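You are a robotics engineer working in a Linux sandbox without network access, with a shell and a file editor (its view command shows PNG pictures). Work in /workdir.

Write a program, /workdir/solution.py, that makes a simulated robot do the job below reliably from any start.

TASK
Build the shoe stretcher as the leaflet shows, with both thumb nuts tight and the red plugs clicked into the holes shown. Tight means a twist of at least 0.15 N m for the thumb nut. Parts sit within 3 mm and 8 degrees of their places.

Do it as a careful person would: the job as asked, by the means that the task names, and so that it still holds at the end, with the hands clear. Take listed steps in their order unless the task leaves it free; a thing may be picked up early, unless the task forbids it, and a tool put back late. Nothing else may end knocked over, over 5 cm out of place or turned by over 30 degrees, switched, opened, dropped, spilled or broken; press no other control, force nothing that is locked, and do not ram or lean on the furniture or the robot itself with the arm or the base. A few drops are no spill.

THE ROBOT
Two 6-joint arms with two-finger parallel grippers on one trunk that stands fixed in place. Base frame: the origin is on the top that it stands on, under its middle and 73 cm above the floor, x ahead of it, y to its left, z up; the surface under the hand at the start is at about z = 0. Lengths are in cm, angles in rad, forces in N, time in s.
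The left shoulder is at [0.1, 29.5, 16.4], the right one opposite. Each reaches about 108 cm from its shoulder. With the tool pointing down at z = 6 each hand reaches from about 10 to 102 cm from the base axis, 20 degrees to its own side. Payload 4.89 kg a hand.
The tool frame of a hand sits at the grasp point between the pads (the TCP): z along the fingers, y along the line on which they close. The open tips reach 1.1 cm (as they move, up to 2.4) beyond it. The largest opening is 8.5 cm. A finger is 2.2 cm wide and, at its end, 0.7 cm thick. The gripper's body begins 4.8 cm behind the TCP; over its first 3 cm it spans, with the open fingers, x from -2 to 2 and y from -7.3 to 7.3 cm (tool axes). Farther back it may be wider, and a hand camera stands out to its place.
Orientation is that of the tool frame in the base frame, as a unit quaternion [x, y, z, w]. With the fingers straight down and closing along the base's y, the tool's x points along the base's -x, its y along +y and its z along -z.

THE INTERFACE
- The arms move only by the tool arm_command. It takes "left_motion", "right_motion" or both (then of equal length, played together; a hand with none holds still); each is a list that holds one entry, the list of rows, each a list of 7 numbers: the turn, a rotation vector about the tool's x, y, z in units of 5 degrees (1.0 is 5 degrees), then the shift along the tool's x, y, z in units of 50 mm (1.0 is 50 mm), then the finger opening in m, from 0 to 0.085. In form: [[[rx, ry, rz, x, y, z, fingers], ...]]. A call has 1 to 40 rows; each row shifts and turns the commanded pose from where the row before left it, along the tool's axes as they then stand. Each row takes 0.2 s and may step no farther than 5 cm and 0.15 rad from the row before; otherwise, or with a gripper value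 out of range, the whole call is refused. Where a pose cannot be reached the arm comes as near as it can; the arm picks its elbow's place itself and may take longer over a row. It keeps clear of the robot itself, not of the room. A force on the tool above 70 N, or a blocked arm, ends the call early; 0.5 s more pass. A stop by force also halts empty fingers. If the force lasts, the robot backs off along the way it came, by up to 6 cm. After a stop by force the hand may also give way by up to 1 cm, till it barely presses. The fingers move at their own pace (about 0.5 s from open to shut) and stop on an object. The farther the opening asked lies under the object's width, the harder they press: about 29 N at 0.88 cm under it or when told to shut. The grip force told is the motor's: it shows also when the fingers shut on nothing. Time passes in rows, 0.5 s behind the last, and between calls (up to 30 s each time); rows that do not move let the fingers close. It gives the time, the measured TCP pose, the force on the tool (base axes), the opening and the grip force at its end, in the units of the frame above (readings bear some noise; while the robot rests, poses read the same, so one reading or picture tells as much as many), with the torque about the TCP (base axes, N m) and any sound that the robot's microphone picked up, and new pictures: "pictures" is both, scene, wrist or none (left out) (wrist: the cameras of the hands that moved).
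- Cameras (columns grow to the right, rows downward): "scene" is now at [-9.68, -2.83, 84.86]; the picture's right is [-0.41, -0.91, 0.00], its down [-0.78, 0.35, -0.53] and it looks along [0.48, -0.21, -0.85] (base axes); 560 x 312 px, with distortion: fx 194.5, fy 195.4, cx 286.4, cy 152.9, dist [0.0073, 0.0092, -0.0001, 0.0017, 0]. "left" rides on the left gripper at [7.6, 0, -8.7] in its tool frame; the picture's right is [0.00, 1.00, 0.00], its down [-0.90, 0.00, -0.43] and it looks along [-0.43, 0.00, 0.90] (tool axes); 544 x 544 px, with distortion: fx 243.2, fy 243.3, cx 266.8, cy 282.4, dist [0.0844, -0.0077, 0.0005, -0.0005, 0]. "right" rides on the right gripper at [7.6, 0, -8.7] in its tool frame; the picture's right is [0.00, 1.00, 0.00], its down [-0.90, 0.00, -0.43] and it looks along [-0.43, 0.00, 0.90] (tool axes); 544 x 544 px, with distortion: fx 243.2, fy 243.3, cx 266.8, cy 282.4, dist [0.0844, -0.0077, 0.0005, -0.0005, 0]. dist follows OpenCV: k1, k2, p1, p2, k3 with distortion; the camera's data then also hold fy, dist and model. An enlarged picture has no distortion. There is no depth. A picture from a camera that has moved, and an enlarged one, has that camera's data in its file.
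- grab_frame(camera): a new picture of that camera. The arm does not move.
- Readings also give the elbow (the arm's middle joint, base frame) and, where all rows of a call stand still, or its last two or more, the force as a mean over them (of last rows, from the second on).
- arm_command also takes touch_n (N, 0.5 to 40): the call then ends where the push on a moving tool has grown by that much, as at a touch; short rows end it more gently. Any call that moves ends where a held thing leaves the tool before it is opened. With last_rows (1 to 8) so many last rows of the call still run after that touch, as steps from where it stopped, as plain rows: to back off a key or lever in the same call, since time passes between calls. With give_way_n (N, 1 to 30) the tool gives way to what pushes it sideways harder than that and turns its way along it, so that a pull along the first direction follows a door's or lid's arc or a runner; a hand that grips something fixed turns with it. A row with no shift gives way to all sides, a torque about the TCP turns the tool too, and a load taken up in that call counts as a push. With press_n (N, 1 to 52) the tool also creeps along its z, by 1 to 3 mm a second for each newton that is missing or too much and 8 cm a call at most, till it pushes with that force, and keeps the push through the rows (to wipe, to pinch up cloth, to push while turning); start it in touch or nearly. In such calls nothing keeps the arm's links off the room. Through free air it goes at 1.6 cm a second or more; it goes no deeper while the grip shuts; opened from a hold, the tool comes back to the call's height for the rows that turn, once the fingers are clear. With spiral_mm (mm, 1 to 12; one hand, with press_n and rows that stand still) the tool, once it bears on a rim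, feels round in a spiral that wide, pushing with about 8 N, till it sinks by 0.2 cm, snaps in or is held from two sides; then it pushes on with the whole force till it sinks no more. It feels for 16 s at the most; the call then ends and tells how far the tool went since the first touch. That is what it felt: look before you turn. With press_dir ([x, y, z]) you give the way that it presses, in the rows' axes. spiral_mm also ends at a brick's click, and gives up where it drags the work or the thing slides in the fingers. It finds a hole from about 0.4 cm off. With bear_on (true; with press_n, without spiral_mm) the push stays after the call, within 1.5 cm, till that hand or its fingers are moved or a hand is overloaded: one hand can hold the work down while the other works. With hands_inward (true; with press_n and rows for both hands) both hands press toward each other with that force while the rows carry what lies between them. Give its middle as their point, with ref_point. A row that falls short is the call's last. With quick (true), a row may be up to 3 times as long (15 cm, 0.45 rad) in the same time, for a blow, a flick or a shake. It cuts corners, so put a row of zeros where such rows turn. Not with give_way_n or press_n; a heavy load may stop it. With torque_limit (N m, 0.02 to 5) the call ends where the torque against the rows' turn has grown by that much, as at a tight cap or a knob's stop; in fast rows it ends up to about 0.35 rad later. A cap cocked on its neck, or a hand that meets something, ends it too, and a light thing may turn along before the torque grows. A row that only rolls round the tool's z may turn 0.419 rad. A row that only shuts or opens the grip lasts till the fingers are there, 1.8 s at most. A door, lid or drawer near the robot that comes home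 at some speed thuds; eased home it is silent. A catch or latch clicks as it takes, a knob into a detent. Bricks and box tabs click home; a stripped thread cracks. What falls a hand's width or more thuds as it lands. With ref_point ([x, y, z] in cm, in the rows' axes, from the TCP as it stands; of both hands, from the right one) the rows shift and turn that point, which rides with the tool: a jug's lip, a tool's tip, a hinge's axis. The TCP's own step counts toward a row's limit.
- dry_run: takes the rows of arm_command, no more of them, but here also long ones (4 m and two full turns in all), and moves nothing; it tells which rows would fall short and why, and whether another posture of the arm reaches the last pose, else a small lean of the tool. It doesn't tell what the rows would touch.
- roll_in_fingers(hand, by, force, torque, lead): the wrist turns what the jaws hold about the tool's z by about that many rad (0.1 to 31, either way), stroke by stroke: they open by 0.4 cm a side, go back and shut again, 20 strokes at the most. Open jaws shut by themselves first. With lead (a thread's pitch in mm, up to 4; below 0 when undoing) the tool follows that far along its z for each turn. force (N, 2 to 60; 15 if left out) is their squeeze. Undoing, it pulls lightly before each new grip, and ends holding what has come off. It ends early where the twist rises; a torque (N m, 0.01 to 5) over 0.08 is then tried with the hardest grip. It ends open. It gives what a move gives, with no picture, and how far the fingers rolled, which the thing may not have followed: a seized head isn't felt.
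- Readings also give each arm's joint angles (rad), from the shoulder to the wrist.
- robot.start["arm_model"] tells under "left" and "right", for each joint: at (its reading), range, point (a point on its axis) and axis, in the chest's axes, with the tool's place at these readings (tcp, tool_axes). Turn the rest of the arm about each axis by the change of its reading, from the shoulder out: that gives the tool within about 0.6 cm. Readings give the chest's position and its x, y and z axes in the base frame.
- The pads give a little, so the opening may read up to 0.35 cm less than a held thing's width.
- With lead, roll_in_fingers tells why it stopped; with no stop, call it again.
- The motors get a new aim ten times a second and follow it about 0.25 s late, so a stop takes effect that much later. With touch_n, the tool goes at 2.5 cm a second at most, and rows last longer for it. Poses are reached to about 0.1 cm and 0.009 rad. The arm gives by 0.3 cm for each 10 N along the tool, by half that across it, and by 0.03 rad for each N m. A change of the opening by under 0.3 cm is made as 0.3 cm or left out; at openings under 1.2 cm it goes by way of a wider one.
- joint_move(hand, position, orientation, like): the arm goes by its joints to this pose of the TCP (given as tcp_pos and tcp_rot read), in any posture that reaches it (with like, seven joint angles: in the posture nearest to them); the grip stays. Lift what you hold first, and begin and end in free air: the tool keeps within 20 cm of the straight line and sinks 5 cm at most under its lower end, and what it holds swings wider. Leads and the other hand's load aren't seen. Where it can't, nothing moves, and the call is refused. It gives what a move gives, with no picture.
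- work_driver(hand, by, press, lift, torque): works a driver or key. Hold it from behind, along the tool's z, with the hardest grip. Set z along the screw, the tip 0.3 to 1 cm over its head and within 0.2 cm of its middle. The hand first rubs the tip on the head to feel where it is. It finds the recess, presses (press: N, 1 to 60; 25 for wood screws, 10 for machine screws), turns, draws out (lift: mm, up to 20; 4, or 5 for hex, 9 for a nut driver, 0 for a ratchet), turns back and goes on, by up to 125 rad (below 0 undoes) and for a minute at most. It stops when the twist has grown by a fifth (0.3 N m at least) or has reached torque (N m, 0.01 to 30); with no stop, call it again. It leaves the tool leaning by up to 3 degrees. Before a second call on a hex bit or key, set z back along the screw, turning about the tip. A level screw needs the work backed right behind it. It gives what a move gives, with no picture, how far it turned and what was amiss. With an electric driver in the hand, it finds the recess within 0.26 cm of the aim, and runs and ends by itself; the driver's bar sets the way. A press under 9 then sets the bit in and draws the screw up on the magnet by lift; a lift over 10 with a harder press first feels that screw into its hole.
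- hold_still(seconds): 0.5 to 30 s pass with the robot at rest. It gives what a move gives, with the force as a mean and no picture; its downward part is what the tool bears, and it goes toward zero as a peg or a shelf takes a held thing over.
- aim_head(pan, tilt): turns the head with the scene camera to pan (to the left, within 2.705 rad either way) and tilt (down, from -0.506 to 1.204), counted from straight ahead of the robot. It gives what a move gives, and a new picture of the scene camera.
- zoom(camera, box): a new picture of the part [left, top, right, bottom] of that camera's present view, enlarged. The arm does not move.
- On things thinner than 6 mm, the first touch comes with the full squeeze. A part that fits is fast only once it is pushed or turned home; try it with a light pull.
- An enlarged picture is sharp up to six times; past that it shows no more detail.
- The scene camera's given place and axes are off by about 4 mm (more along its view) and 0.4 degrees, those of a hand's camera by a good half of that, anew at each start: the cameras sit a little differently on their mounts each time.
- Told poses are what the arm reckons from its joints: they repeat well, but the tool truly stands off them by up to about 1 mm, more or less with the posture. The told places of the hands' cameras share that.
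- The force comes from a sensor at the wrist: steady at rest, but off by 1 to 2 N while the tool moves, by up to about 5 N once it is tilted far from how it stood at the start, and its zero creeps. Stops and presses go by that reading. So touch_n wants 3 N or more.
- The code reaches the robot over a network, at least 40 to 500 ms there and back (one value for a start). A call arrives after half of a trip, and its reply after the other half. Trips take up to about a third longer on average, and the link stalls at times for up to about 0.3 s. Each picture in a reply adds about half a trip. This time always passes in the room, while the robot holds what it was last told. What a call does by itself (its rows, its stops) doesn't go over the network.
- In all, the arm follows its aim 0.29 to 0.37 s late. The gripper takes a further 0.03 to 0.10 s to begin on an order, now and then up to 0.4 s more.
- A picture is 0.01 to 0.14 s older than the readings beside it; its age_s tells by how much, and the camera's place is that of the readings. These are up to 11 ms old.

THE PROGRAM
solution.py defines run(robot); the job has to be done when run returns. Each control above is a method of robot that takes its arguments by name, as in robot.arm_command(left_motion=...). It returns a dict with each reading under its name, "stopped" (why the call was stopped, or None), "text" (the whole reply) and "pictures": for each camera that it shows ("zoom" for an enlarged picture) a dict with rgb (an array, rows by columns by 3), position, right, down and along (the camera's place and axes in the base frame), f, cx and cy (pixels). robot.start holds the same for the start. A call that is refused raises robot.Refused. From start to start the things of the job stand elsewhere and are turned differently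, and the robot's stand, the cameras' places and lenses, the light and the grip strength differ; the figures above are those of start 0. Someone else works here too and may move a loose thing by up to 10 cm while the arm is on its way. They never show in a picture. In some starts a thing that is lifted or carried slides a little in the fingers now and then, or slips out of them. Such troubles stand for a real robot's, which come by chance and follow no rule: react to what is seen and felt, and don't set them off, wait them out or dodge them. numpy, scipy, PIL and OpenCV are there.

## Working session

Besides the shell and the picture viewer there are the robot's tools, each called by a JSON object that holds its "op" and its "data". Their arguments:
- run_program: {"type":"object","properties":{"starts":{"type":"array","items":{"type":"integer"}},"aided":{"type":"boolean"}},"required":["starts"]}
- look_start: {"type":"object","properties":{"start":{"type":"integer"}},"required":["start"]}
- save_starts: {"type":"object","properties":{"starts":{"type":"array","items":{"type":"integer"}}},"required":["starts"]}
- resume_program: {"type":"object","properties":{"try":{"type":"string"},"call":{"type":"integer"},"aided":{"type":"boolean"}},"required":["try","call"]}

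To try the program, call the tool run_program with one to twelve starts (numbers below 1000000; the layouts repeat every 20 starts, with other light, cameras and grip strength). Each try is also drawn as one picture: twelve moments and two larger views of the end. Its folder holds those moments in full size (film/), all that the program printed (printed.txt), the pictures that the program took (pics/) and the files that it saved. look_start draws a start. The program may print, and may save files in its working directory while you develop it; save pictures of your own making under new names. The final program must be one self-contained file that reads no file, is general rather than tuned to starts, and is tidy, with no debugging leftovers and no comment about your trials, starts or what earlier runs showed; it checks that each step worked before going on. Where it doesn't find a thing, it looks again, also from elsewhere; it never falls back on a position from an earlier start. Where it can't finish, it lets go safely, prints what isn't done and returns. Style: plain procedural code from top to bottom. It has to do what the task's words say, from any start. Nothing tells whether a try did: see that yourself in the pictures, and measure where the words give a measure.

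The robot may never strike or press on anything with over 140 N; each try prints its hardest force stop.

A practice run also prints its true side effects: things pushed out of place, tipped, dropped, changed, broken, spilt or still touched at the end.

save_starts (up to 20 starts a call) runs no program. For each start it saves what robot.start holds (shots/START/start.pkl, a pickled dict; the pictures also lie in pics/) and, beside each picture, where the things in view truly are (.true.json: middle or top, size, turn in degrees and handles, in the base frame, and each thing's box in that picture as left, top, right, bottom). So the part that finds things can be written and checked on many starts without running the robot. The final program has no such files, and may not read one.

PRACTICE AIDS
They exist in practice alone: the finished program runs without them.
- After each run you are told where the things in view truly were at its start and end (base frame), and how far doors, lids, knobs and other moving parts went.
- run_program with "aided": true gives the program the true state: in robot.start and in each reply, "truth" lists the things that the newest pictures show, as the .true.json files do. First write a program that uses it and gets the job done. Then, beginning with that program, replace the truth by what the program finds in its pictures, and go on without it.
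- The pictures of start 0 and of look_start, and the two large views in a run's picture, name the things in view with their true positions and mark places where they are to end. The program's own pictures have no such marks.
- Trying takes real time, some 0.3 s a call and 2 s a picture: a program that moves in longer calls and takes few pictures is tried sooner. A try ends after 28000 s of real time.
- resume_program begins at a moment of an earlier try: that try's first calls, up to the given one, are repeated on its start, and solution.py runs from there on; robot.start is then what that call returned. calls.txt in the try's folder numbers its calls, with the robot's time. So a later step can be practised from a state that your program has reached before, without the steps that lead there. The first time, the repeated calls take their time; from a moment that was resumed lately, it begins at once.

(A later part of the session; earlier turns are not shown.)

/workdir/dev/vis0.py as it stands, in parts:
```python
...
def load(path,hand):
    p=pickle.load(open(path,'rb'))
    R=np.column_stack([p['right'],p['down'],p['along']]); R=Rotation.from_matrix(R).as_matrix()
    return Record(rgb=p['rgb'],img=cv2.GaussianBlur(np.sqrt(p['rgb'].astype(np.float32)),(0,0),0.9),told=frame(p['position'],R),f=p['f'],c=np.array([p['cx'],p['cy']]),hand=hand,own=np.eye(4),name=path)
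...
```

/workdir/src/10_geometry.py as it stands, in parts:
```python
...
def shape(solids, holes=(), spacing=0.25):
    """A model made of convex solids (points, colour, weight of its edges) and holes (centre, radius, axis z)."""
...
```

```bash
cd /workdir; grep -v -E " [LR] (3|4|7)  \[|align err" runs/012_start68/log.txt | sed -n '/== place left half/,$p' | grep -v -E "held change|dry" | cut -c1-215 | awk '/== pick nut 2/{skip=1} /== pick heel/{skip=0} /== pick plug 2/{skip=1} !skip' | sed -n '8,200p' | grep -v "fit.*moved \[ *-\?0.0\? \+ *-\?0.0\? "
```

```text
  reached [0.05 0.04 0.34] [ 0.1 -0.4  0. ]
  fit032 v[22] left half q 0.76 [31.12 -5.05  1.72] yaw -90.1 lean [-0.3 -0. ] | moved [ 0.02 -0.    0.01] [0.2 0.  0. ]
  reached [0.07 0.04 0.36] [ 0.3 -0.3  0.1]
   #64 t113 L 1  [31.49 -9.94  5.17] y-89.4 F[-0.65, 0.46, 2.53] T[-0.03, -0.04, 0.0] w4.24 g0.1 
   #65 t115 L 6  [31.41 -9.92 10.11] y-89.4 F[-0.27, 0.24, -0.23] T[0.06, -0.05, -0.02] w4.24 g0.0 
  fit033 v[23] left half q 0.78 [31.15 -4.99  1.4 ] yaw -89.9 lean [ 0.1 -0.1] | moved [0.01 0.06 0.04] [0.4 0.1 0.2]
 seat [0.01 0.06 0.04] [0.4 0.1 0.2]
   #67 t120 L 19  [31.69 -9.96  7.56] y-0.0 F[0.13, -0.32, -0.13] T[-0.01, -0.04, 0.0] w0.0 g19.8 
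   #68 t123 L 18 {'touch_n': 4} [31.68 -9.96  6.38] y-0.0 F[0.5, -0.4, 0.6] T[0.05, 0.08, 0.01] w0.0 g20.3 stopped in row 11 (left hand): the force on the tool changed by as much as was asked; the 
  touch at 0.005371028313641002
   #69 t125 L 5 {'press_n': 10} [31.68 -9.97  6.36] y-0.1 F[-1.17, 2.23, 9.18] T[0.03, 0.09, 0.01] w0.0 g28.8 
  pressed 10 -0.014628971686358572
   #70 t127 L 5 {'press_n': 20} [31.69 -9.97  6.36] y-0.1 F[-2.79, 4.5, 18.35] T[0.05, 0.24, 0.0] w0.0 g28.1 
  pressed 20 -0.014628971686358572
  fit034 v[24] spindle q 0.76 [29.08 -5.    1.02] yaw -90.1 lean [ 0.1 -0.2] | moved [0.02 0.1  0.02] [0.5 0.1 0. ]
  fit035 v[25] left half q 0.83 [31.14 -5.02  1.43] yaw -89.7 lean [0.2 0.3] | moved [0.04 0.05 0.06] [0.  0.2 0.4]
 seat [ 0.01 -0.04  0.02] [-0.5  0.1  0.4]
== pick right half right
   #74 t135 L 21  [38.4  51.92 27.84] y0.0 F[-0.23, 0.33, 0.64] T[0.05, -0.02, 0.0] w0.0 g20.3 
   #76 t142 R 19  [ 24.61 -26.06  10.47] y-104.9 F[0.34, 0.03, -0.29] T[0.01, -0.04, 0.0] w5.51 g0.0 
  fit036 v[26] right half q 0.81 [ 26.32 -21.41   1.02] yaw -105.3 lean [ 0. -0.] | moved [0.   0.11 0.02] [ 0.   0.  -0.3]
  fit037 v[27] right half q 0.82 [ 26.3  -21.39   1.03] yaw -105.2 lean [0.1 0. ] | moved [-0.01 -0.03  0.01] [-0.   0.1  0. ]
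   #80 t147 R 8 {'touch_n': 10} [ 24.69 -25.99   4.42] y-105.4 F[-0.12, 0.29, 0.09] T[-0.04, -0.04, 0.01] w5.51 g0.0 
   #81 t148 R 1  [ 24.69 -25.99   4.43] y-105.4 F[-0.65, -0.03, 0.85] T[0.16, -0.09, 0.05] w3.87 g39.4 
   #82 t151 R 8  [ 24.67 -26.02   5.93] y-105.4 F[-0.26, 0.03, -1.4] T[-0.01, -0.06, -0.01] w3.87 g38.7 
   #83 t153 R 5  [ 24.67 -26.01   8.91] y-105.4 F[-0.37, 0.11, -1.51] T[-0.02, 0.0, -0.02] w3.87 g38.6 
  fit038 v[28] right half q 0.85 [ 26.3  -21.4    5.54] yaw -104.9 lean [0.1 0. ] | moved [-0.01  0.02  0.02] [-0.   0.   0.3]
== place right half right
   #86 t158 R 12  [19.55 -9.87 11.3 ] y-90.6 F[0.27, 0.42, -1.28] T[-0.01, -0.04, -0.01] w3.87 g38.6 
  fit039 v[29] right half q 0.81 [19.97 -4.99  7.86] yaw -90.1 lean [ 0.1 -0.3] | moved [-0.02 -0.02 -0.07] [-0.2  0.   0.1]
  fit040 v[30] spindle q 0.66 [29.03 -5.08  1.03] yaw -90.1 lean [-0.   0.3] | moved [ 0.08 -0.05  0.01] [-0.5 -0.1  0. ]
  fit041 v[31] right half q 0.85 [27.   -5.14  7.92] yaw -90.1 lean [0.1 0.1] | moved [ 0.05 -0.    0.04] [ 0.2 -0.  -0.1]
  fit042 v[32] right half q 0.85 [26.93 -4.99  7.23] yaw -90.1 lean [0.1 0.1] | moved [-0.03  0.02  0.  ] [-0.  0. -0.]
   #96 t179 R 39 {'touch_n': 6} [26.58 -9.92  5.65] y-90.6 F[-0.1, 0.4, -0.8] T[-0.06, 0.0, 0.01] w3.87 g38.2 stopped in row 36 (right hand): the force on the tool changed by as much as was asked; the
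  reached [-0.    0.02  0.81] [-0.2 -0.  -0.2]
  fit043 v[33] right half q 0.82 [26.98 -5.1   2.29] yaw -90.2 lean [ 0.2 -0.3] | moved [0.03 0.02 0.06] [ 0.7  0.3 -0. ]
  reached [0.03 0.04 0.87] [ 0.5  0.2 -0.2]
   #98 t181 R 1  [26.56 -9.93  5.66] y-90.6 F[-0.18, 0.03, 0.39] T[-0.02, -0.01, 0.0] w4.21 g0.3 
   #99 t184 R 6  [26.55 -9.96 10.68] y-90.6 F[-0.2, 0.1, -0.12] T[-0.03, 0.0, -0.02] w4.21 g0.1 
  fit044 v[34] right half q 0.80 [27.12 -5.11  1.43] yaw -90.7 lean [-0.   0.2] | moved [0.04 0.18 0.01] [ 0.   0.  -0.6]
 seat [0.04 0.18 0.01] [ 0.   0.  -0.6]
   #101 t189 R 19  [ 26.24 -10.04   7.62] y0.0 F[0.11, 0.05, 0.27] T[0.0, -0.01, 0.0] w0.0 g29.4 
   #102 t192 R 18 {'touch_n': 4} [ 26.35 -10.04   6.36] y0.0 F[-0.6, 0.2, 2.0] T[0.0, -0.05, 0.02] w0.0 g29.0 stopped in row 11 (right hand): the force on the tool changed by as much as was asked; the
  touch at -0.07376225131820213
   #103 t194 R 5 {'press_n': 10} [ 26.35 -10.04   6.35] y0.0 F[-1.91, -1.47, 8.58] T[-0.05, 0.04, 0.0] w0.0 g28.9 
  pressed 10 -0.08376225131820281
   #104 t196 R 5 {'press_n': 20} [ 26.36 -10.03   6.35] y0.0 F[-4.02, -3.15, 18.2] T[-0.06, 0.09, 0.01] w0.0 g29.3 
  pressed 20 -0.08376225131820281
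  fit045 v[35] spindle q 0.60 [29.09 -5.06  1.02] yaw -89.5 lean [0.2 0.3] | moved [-0.01  0.06 -0.01] [-0.1  0.3  0.6]
  fit046 v[36] right half q 0.79 [27.02 -5.07  1.47] yaw -90.4 lean [0.1 1.2] | moved [0.   0.08 0.05] [-0.9  0.2 -0.3]
 seat [-0.01  0.02  0.05] [-0.9 -0.1 -0.9]
== pick plate left
   #108 t203 R 17  [ 37.95 -52.05  28.07] y0.0 F[0.0, -0.28, 0.46] T[0.0, 0.04, 0.0] w0.0 g29.3 
   #109 t207 L 17  [42.49  7.02 10.1 ] y-0.0 F[-0.02, 0.22, 0.16] T[-0.01, -0.05, -0.01] w4.39 g0.1 
  fit047 v[37] plate q 0.83 [42.49  7.02  1.74] yaw -90.2 lean [-0.   0.1] | moved [-0.02 -0.01 -0.01] [-0.1 -0.  -0.2]
  fit048 v[38] plate q 0.85 [42.48  7.04  1.73] yaw -90.1 lean [-0.   0.1] | moved [-0.02 -0.01 -0.  ] [-0.1 -0.   0.1]
   #113 t212 L 4 {'touch_n': 10} [42.52  7.04  4.16] y-0.0 F[-0.58, 0.13, 0.48] T[0.03, -0.12, 0.01] w4.39 g0.2 
   #114 t214 L 1  [42.52  7.07  4.32] y-0.0 F[-1.12, 0.92, 4.21] T[0.14, -0.11, 0.01] w1.61 g1.0 
   #115 t216 L 8  [42.5   7.09  5.65] y-0.0 F[-0.81, 0.01, -0.2] T[0.04, -0.13, -0.01] w1.61 g0.0 
   #116 t218 L 5  [42.48  7.03  8.65] y-0.0 F[0.18, 0.07, -0.04] T[0.02, 0.06, -0.01] w1.61 g0.0 
  fit049 v[39] plate q 0.15 [42.51  7.08  6.26] yaw -89.1 lean [ 0.2 -2.8] | moved [-0.04  0.06  0.05] [2.9 0.1 1. ]
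== place plate left
   #119 t223 L 12  [29.16 -5.18 12.3 ] y-0.4 F[-0.62, 0.05, 0.16] T[0.03, -0.14, 0.0] w1.61 g0.1 
  fit050 v[40] plate q 0.15 [29.25 -5.12  9.94] yaw -90.4 lean [0.2 0.8] | moved [-0.01  0.19  0.02] [-0.5 -0.  -0.9]
  fit051 v[41] spindle q 0.66 [29.14 -4.96  1.02] yaw -89.5 lean [0.2 0.3] | moved [-0.1   0.05 -0.  ] [ 0.1 -0.  -0. ]
  fit052 v[42] plate q 0.16 [28.98 -4.96  8.  ] yaw -92.5 lean [0.4 6.6] | moved [-0.01 -0.21 -0.04] [-6.4  0.  -2.6]
  fit053 v[43] plate q 0.13 [29.16 -4.97  7.28] yaw -89.3 lean [0.2 1.9] | moved [-0.04 -0.05 -0.01] [-1.8 -0.   0.3]
   #126 t232 L 14 {'touch_n': 6} [29.04 -5.08  8.06] y3.0 F[-0.83, 0.65, 5.76] T[0.1, 0.01, 0.02] w1.61 g0.2 
  reached [-0.01  0.    0.05] [-1.7  0.1  0.2]
  fit054 v[44] plate q 0.43 [29.05 -4.97  5.59] yaw -89.5 lean [-0.1  1.7] | moved [ 0.01 -0.12 -0.07] [ 0.2 -0.4 -0.3]
  reached [-0.   -0.11 -0.01] [-1.5 -0.3 -0. ]
   #128 t234 L 1  [29.04 -5.07  8.06] y3.0 F[-0.36, 0.15, 1.22] T[-0.05, -0.07, 0.01] w3.59 g0.0 
   #129 t237 L 6  [29.01 -5.06 12.9 ] y3.0 F[-0.7, 0.31, -0.02] T[-0.01, -0.13, -0.02] w3.59 g0.2 
  fit055 v[45] plate q 0.17 [29.1  -4.83  5.55] yaw -93.0 lean [0.4 0.6] | moved [-0.15 -0.06 -0.05] [-0.4  0.2 -3.4]
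== pick nut 1 left
   #131 t242 L 18  [37.05 16.68  9.92] y-89.2 F[-0.02, 0.2, 0.1] T[0.01, -0.07, 0.01] w3.87 g0.0 
  fit056 v[46] nut q 0.81 [37.18 16.6   0.99] yaw -90.0 lean [0. 0.] | moved [-0.   -0.02 -0.01] [-0.   0.  -0.5]
  fit057 v[47] nut q 0.84 [37.19 16.6   0.98] yaw -90.2 lean [ 0. -0.] | moved [ 0.01  0.01 -0.01] [ 0.   0.  -0.1]
   #135 t247 L 6 {'touch_n': 10} [37.22 16.65  3.88] y-90.2 F[-0.73, 0.03, 0.54] T[-0.04, -0.11, 0.01] w3.87 g0.1 
   #136 t248 L 1  [37.22 16.65  3.89] y-90.2 F[-0.79, 0.04, 0.75] T[0.02, -0.15, 0.02] w2.24 g38.9 
   #137 t251 L 8  [37.27 16.63  5.37] y-90.2 F[-0.53, -0.12, -0.12] T[0.02, -0.09, -0.01] w2.24 g39.1 
   #138 t252 L 5  [37.2  16.66  8.44] y-90.2 F[-0.73, -0.15, -0.64] T[0.04, -0.11, -0.01] w2.24 g38.9 
  fit058 v[48] nut q 0.88 [37.21 16.62  5.49] yaw -90.1 lean [ 0.4 -0.1] | moved [-0.01  0.04 -0.04] [0.1 0.4 0.1]
== place nut 1 left
   #141 t258 L 13  [31.26 -4.96 12.86] y-89.6 F[-0.14, -0.13, -0.41] T[0.04, -0.01, 0.02] w2.24 g38.7 
  fit059 v[49] nut q 0.85 [31.27 -5.01  9.9 ] yaw -89.5 lean [1.6 0. ] | moved [ 0.01 -0.01 -0.02] [-0.3  1.  -0. ]
  fit060 v[50] spindle q 0.85 [29.1  -4.98  1.01] yaw -89.8 lean [0.3 0.3] | moved [ 0.02 -0.04 -0.01] [-0.   0.  -0.3]
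  fit061 v[51] nut q 0.89 [31.23 -5.04  7.93] yaw -90.1 lean [-0.5  0.9] | moved [-0.01 -0.03 -0.01] [-0.3 -0.4 -0.1]
   #148 t266 L 10 {'touch_n': 6} [31.29 -4.93  9.38] y-89.6 F[0.2, 0.4, 0.4] T[-0.04, 0.02, 0.01] w2.24 g39.2 stopped in row 8 (left hand): the force on the tool changed by as much as was asked; the c
  reached [0.01 0.04 0.52] [-0.2  0.5  0.3]
  fit063 v[53] nut q 0.89 [31.29 -5.03  6.42] yaw -89.5 lean [0.8 0.4] | moved [0.03 0.02 0.02] [0.1 0.1 0.1]
  reached [0.03 0.06 0.54] [-0.1  0.6  0.3]
   #150 t334 L roll_in_fingers {'hand': 'left', 'by': 20, 'force': 15, 'torque': 0.07, 'lead': 1.0} [31.31 -5.    9.04] y160.7 F[-0.32, 0.53, -0.45] T[-0.08, -0.04, 0.0] w3.43 g0.1 
      > fingers rolled: 17.628 | strokes: 7
   #151 t399 L roll_in_fingers {'hand': 'left', 'by': 20, 'force': 15, 'torque': 0.07, 'lead': 1.0} [31.3  -5.03  8.77] y160.7 F[-0.16, 0.13, -0.07] T[-0.02, -0.01, 0.0] w3.25 g0.2 
      > fingers rolled: 15.708 | strokes: 6
   #152 t460 L roll_in_fingers {'hand': 'left', 'by': 20, 'force': 15, 'torque': 0.07, 'lead': 1.0} [31.23 -5.14  8.62] y160.5 F[-0.18, 0.05, -0.02] T[0.01, 0.0, 0.0] w3.25 g0.0 
      > fingers rolled: 15.708 | strokes: 6
   #153 t461 L 1  [31.23 -5.14  8.62] y160.5 F[-0.3, 0.11, 0.03] T[-0.01, -0.04, 0.0] w3.25 g0.0 
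   #154 t463 L 6  [31.2  -5.12 13.59] y160.5 F[0.11, 0.22, 0.13] T[-0.02, 0.08, -0.01] w3.25 g0.0 
  fit064 v[54] spindle q 0.76 [29.07 -5.06  0.99] yaw -92.2 lean [0.2 0.2] | moved [ 0.08 -0.03 -0.02] [ 0.1 -0.1 -2.4]
  fit065 v[55] nut q 0.89 [31.06 -5.11  5.36] yaw -92.2 lean [-0.1 -1.2] | moved [-0.04 -0.13 -0.5 ] [ 1.4 -0.2  0. ]
 seat [-0.04 -0.13 -0.5 ] [ 1.4 -0.2  0. ]
== pick heel right
   #185 t712 L 31  [37.89 52.   27.9 ] y0.0 F[0.41, -0.46, -0.24] T[0.11, 0.08, 0.02] w3.25 g0.1 
   #186 t717 R 18  [41.16 -1.87 10.68] y-18.1 F[-0.1, 0.57, 0.05] T[0.02, -0.03, 0.0] w6.84 g0.1 
  fit076 v[66] heel q 0.83 [41.26 -1.95  0.99] yaw -18.5 lean [0.1 0.3] | moved [ 0.09 -0.06 -0.06] [-0.   0.3 -0.5]
  fit077 v[67] heel q 0.78 [41.25 -1.93  1.01] yaw -18.6 lean [0.1 0.4] | moved [-0.02  0.01  0.02] [-0.   0.1 -0. ]
   #190 t722 R 8 {'touch_n': 10} [41.27 -2.05  4.74] y-18.6 F[-0.28, 0.39, 0.64] T[-0.05, -0.03, -0.01] w6.84 g0.1 
   #191 t723 R 1  [41.28 -2.05  4.78] y-18.6 F[-0.58, 0.21, 1.29] T[-0.02, -0.11, -0.01] w5.2 g38.9 
   #192 t726 R 8  [41.31 -2.    6.19] y-18.6 F[-0.31, 0.27, -0.79] T[-0.08, -0.04, 0.0] w5.2 g39.2 
   #193 t728 R 5  [41.27 -2.01  9.2 ] y-18.6 F[-0.51, 0.2, -0.78] T[-0.01, -0.06, -0.02] w5.2 g38.9 
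  fit078 v[68] heel q 0.72 [41.21 -2.02  5.43] yaw -18.5 lean [0.2 0.5] | moved [ 0.05 -0.13 -0.04] [ 0.2 -0.4  0. ]
== place heel right
   #196 t734 R 17  [23.54  1.68 10.19] y-97.4 F[-0.21, 0.47, -0.47] T[-0.01, -0.06, 0.0] w5.2 g38.7 
  fit079 v[69] heel q 0.77 [23.61  1.74  6.45] yaw -97.5 lean [0.5 0. ] | moved [-0.02  0.09  0.03] [-0.2  0.  -0.2]
  fit080 v[70] spindle q 0.74 [28.68 -5.24  1.  ] yaw -97.5 lean [ 0.  -0.1] | moved [0.15 0.07 0.01] [ 0.3 -0.2  0.1]
  fit081 v[71] heel q 0.73 [29.87  3.9   6.48] yaw -97.6 lean [ 0.  -0.1] | moved [ 0.   -0.06 -0.04] [ 0.   0.1 -0.1]
  fit082 v[72] heel q 0.78 [29.83  3.9   5.79] yaw -97.5 lean [-0.   0.1] | moved [-0.02  0.01  0.02] [ 0.  -0.1  0.1]
   #204 t749 R 35 {'touch_n': 6} [29.82  3.83  5.18] y-97.4 F[-0.8, 0.3, 1.6] T[-0.03, -0.08, 0.01] w5.2 g38.9 stopped in row 33 (right hand): the force on the tool changed by as much as was asked; the
  reached [ 0.   -0.03  0.03] [-0.  -0.1 -0. ]
  fit083 v[73] heel q 0.76 [29.89  3.9   1.42] yaw -97.6 lean [ 0.2 -0.1] | moved [-0.03  0.03  0.  ] [-0.   0.3 -0. ]
  reached [-0.03  0.    0.04] [-0.1  0.2 -0.1]
   #206 t752 R 5 {'press_n': 15} [29.83  3.85  5.16] y-97.4 F[-2.47, -2.58, 12.25] T[-0.07, 0.0, 0.03] w5.2 g38.8 
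   #207 t753 R 1  [29.83  3.85  5.17] y-97.4 F[-0.59, 0.22, 0.68] T[0.0, -0.06, 0.0] w6.01 g0.1 
   #208 t756 R 6  [29.81  3.86  9.64] y-97.4 F[-0.63, 0.06, -0.1] T[0.02, -0.06, -0.03] w6.01 g0.1 
  fit084 v[74] heel q 0.75 [29.89  3.91  1.42] yaw -97.5 lean [ 0.4 -0. ] | moved [-0.04  0.    0.04] [-0.2  0.4  0. ]
== pick plug 1 right
   #210 t763 R 30  [ 40.46 -24.45  11.33] y82.1 F[-0.19, 0.16, 0.17] T[0.01, -0.09, 0.01] w3.28 g0.1 
  fit085 v[75] plug q 0.86 [ 40.53 -24.39   2.82] yaw -96.8 lean [-0. -0.] | moved [-0.02  0.03  0.02] [ 0.  -0.   0.8]
  fit086 v[76] plug q 0.77 [ 40.54 -24.4    2.84] yaw -95.8 lean [-0. -0.] | moved [0.01 0.01 0.02] [ 0. -0.  1.]
   #214 t768 R 6 {'touch_n': 10} [ 40.54 -24.43   5.48] y84.3 F[-0.44, 0.06, 0.32] T[-0.02, -0.05, 0.01] w3.28 g0.0 
   #215 t769 R 1  [ 40.54 -24.43   5.5 ] y84.3 F[-0.53, 0.1, 0.64] T[0.01, -0.02, 0.01] w1.69 g38.9 
   #216 t772 R 8  [ 40.54 -24.42   6.94] y84.3 F[-0.48, 0.24, -0.39] T[-0.04, -0.01, -0.01] w1.69 g39.2 
   #217 t774 R 5  [ 40.51 -24.43   9.96] y84.3 F[-0.78, 0.02, -0.34] T[0.0, -0.1, -0.01] w1.69 g39.5 
  fit087 v[77] plug q 0.93 [ 40.51 -24.42   7.31] yaw -95.8 lean [ 0.  -0.1] | moved [0.03 0.01 0.01] [ 0.1  0.1 -0. ]
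== place plug 1 right
   #220 t779 R 11  [ 30.45 -11.42  10.49] y82.6 F[-0.27, 0.71, 0.04] T[-0.02, -0.02, 0.0] w1.69 g39.0 
  fit088 v[78] plug q 0.93 [ 30.48 -11.4    7.87] yaw -97.5 lean [ 0.3 -0.4] | moved [-0.01  0.01  0.02] [ 0.1  0.  -0. ]
  fit089 v[79] left half q 0.78 [30.79 -5.42  1.43] yaw -97.2 lean [0.1 0. ] | moved [-0.1   0.02  0.05] [-0.2  0.1  0.4]
  fit090 v[80] plug q 0.92 [ 30.64 -11.22   5.96] yaw -97.1 lean [-0.   0.1] | moved [-0.01  0.02  0.01] [ 0.1  0.1 -0. ]
  fit091 v[81] plug q 0.92 [ 30.55 -11.21   5.18] yaw -97.5 lean [0.5 0. ] | moved [ 0.02 -0.01  0.  ] [ 0.   0.2 -0. ]
   #228 t789 R 10 {'touch_n': 6} [ 30.57 -11.22   6.8 ] y82.7 F[-1.08, 0.07, 4.07] T[-0.05, -0.09, 0.0] w1.69 g38.5 
  reached [-0.04  0.02  0.17] [-0.   0.4 -0.3]
  fit092 v[82] plug q 0.78 [ 30.57 -11.22   4.19] yaw -97.5 lean [0.7 0. ] | moved [ 0.01 -0.01 -0.  ] [-0.   0.2 -0. ]
  reached [-0.02  0.01  0.17] [-0.   0.6 -0.3]
   #230 t792 R 4 {'press_n': 8} [ 30.61 -11.22   6.79] y82.7 F[-1.46, -0.55, 7.68] T[-0.08, -0.01, 0.0] w1.69 g39.2 
   #231 t793 R 4 {'press_n': 15} [ 30.62 -11.23   6.78] y82.7 F[-1.65, -0.76, 13.09] T[-0.02, -0.12, 0.0] w1.69 g38.7 
   #232 t795 R 4 {'press_n': 25} [ 30.65 -11.22   6.74] y82.7 F[-2.45, -3.06, 23.29] T[-0.13, -0.02, 0.0] w1.69 g38.9 
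   #233 t797 R 4 {'press_n': 35} [ 30.61 -11.2    6.37] y82.7 F[-4.51, -3.16, 29.68] T[-0.12, 0.1, -0.02] w1.69 g38.3 
      > heard: snap
   #234 t799 R 4 {'press_n': 45} [ 30.62 -11.19   6.36] y82.8 F[-6.33, -3.46, 42.22] T[-0.17, 0.28, 0.0] w1.69 g38.8 
   #235 t801 R 1  [ 30.62 -11.18   6.37] y82.7 F[-0.37, 0.11, 0.73] T[0.0, -0.06, 0.0] w2.52 g0.2 
   #236 t803 R 6  [ 30.5  -11.28   9.82] y82.7 F[-0.66, 0.06, -0.17] T[-0.02, 0.01, -0.02] w2.52 g0.0 
  fit093 v[83] plug q 0.83 [ 30.56 -11.29   4.21] yaw -97.6 lean [ 0.  -0.1] | moved [-0.05  0.07  0.24] [ 0.  0. -0.]
```

```bash
cd /workdir; cat > dev/mj.py <<'E'
import sys,cv2,numpy as np,pickle,os
run=sys.argv[1]; n=int(sys.argv[2]); size=int(sys.argv[3]); ims=[]
for a in sys.argv[4:]:
    r=run
    if ':' in a: r,a=a.split(':')
    if a[0]=='v': im=cv2.imdecode(pickle.load(open(f'runs/{r}/v{int(a[1:]):03d}.pkl','rb'))['png'],1)
    else: im=cv2.imread(f'runs/{r}/f{int(a):03d}.jpg')
    for k in range(im.shape[1]//im.shape[0]): ims.append(cv2.resize(im[:,k*544:k*544+544],(size,size),interpolation=cv2.INTER_AREA))
ims+=[ims[0]*0]*(-len(ims)%n)
cv2.imwrite('tmp/a.png',np.vstack([np.hstack(ims[i:i+n]) for i in range(0,len(ims),n)]))
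E
python dev/mj.py 012_start68 4 400 47 48 49 43 60 61 65 89 91 92 93 83; grep -E "heard|rolled|left the|== pick|q 0.[0-3]" runs/012_start8/log.txt runs/012_start28/log.txt -h | cut -c1-150 | awk '/q 0/{if(p++>0)next} !/q 0/{p=0} {print}'
```

```text
== pick left half left
== pick right half right
  fit036 v[26] right half q 0.06 [ 26.71 -21.68   1.  ] yaw -108.6 lean [-0.1  0. ] | moved [0.06 0.53 0.  ] [-0.  -0.1 -3.6]
== pick plate left
  fit049 v[39] plate q 0.21 [42.33  7.07  6.22] yaw -93.7 lean [-0.2 -4.1] | moved [-0.05 -0.05  0.02] [ 4.3 -0.  -3.6]
== pick nut 1 left
      > fingers rolled: 17.628 | strokes: 7
      > fingers rolled: 15.708 | strokes: 6
      > fingers rolled: 15.708 | strokes: 6
  fit064 v[54] spindle q 0.19 [29.03 -5.08  1.07] yaw -90.3 lean [0.  0.2] | moved [ 0.1   0.16 -0.01] [ 0.1 -0.3 -0. ]
== pick nut 2 left
      > fingers rolled: 1.92 | strokes: 2 | stopped: the grip shut on nothing
      > fingers rolled: 0.0 | strokes: 0 | stopped: the jaws are shut, and hold nothing
      > fingers rolled: 0.0 | strokes: 0 | stopped: the jaws are shut, and hold nothing
  fit075 v[65] nut q 0.35 [26.62 -4.34  5.91] yaw -95.6 lean [ 0. -1.] | moved [0.03 0.02 0.06] [ 0.3  0.1 -0. ]
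== pick heel right
== pick plug 1 right
      > heard: snap
== pick plug 2 right
  fit098 v[88] right half q 0.28 [27.6  -4.22  1.42] yaw -100.8 lean [-0.  -0.7] | moved [-0.28  0.77 -0.01] [ 0.  -0.1 -4.9]
== pick plug 3 right
  fit107 v[97] left half q 0.12 [30.35 -4.71  1.47] yaw -93.2 lean [ 0.1 -0.7] | moved [-0.07 -0.64  0.01] [-0.   0.   2.7]
== pick left half left
== pick right half right
== pick plate left
  fit049 v[39] plate q 0.18 [42.53  6.98  6.18] yaw -90.7 lean [-0.4 -2.5] | moved [ 0.03 -0.01  0.02] [ 2.7 -0.3 -0.5]
== pick nut 1 left
  fit057 v[47] nut q 0.00 [37.26 16.53  0.99] yaw -89.8 lean [0. 0.] | moved [ 0. -0.  0.] [0. 0. 0.]
      > fingers rolled: 0.0 | strokes: 0 | stopped: the jaws are shut, and hold nothing
      > fingers rolled: 0.0 | strokes: 0 | stopped: the jaws are shut, and hold nothing
      > fingers rolled: 0.0 | strokes: 0 | stopped: the jaws are shut, and hold nothing
  fit065 v[55] nut q 0.15 [31.15 -4.93  5.44] yaw -90.1 lean [-0.1  0.2] | moved [-0.12  0.01 -0.47] [-0.1 -0.1 -0. ]
== pick nut 2 left
      > fingers rolled: 17.628 | strokes: 7
      > fingers rolled: 15.708 | strokes: 6
      > fingers rolled: 15.708 | strokes: 6
== pick heel right
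== pick plug 1 right
      > heard: snap
== pick plug 2 right
      > heard: snap
== pick plug 3 right
      > heard: snap
```

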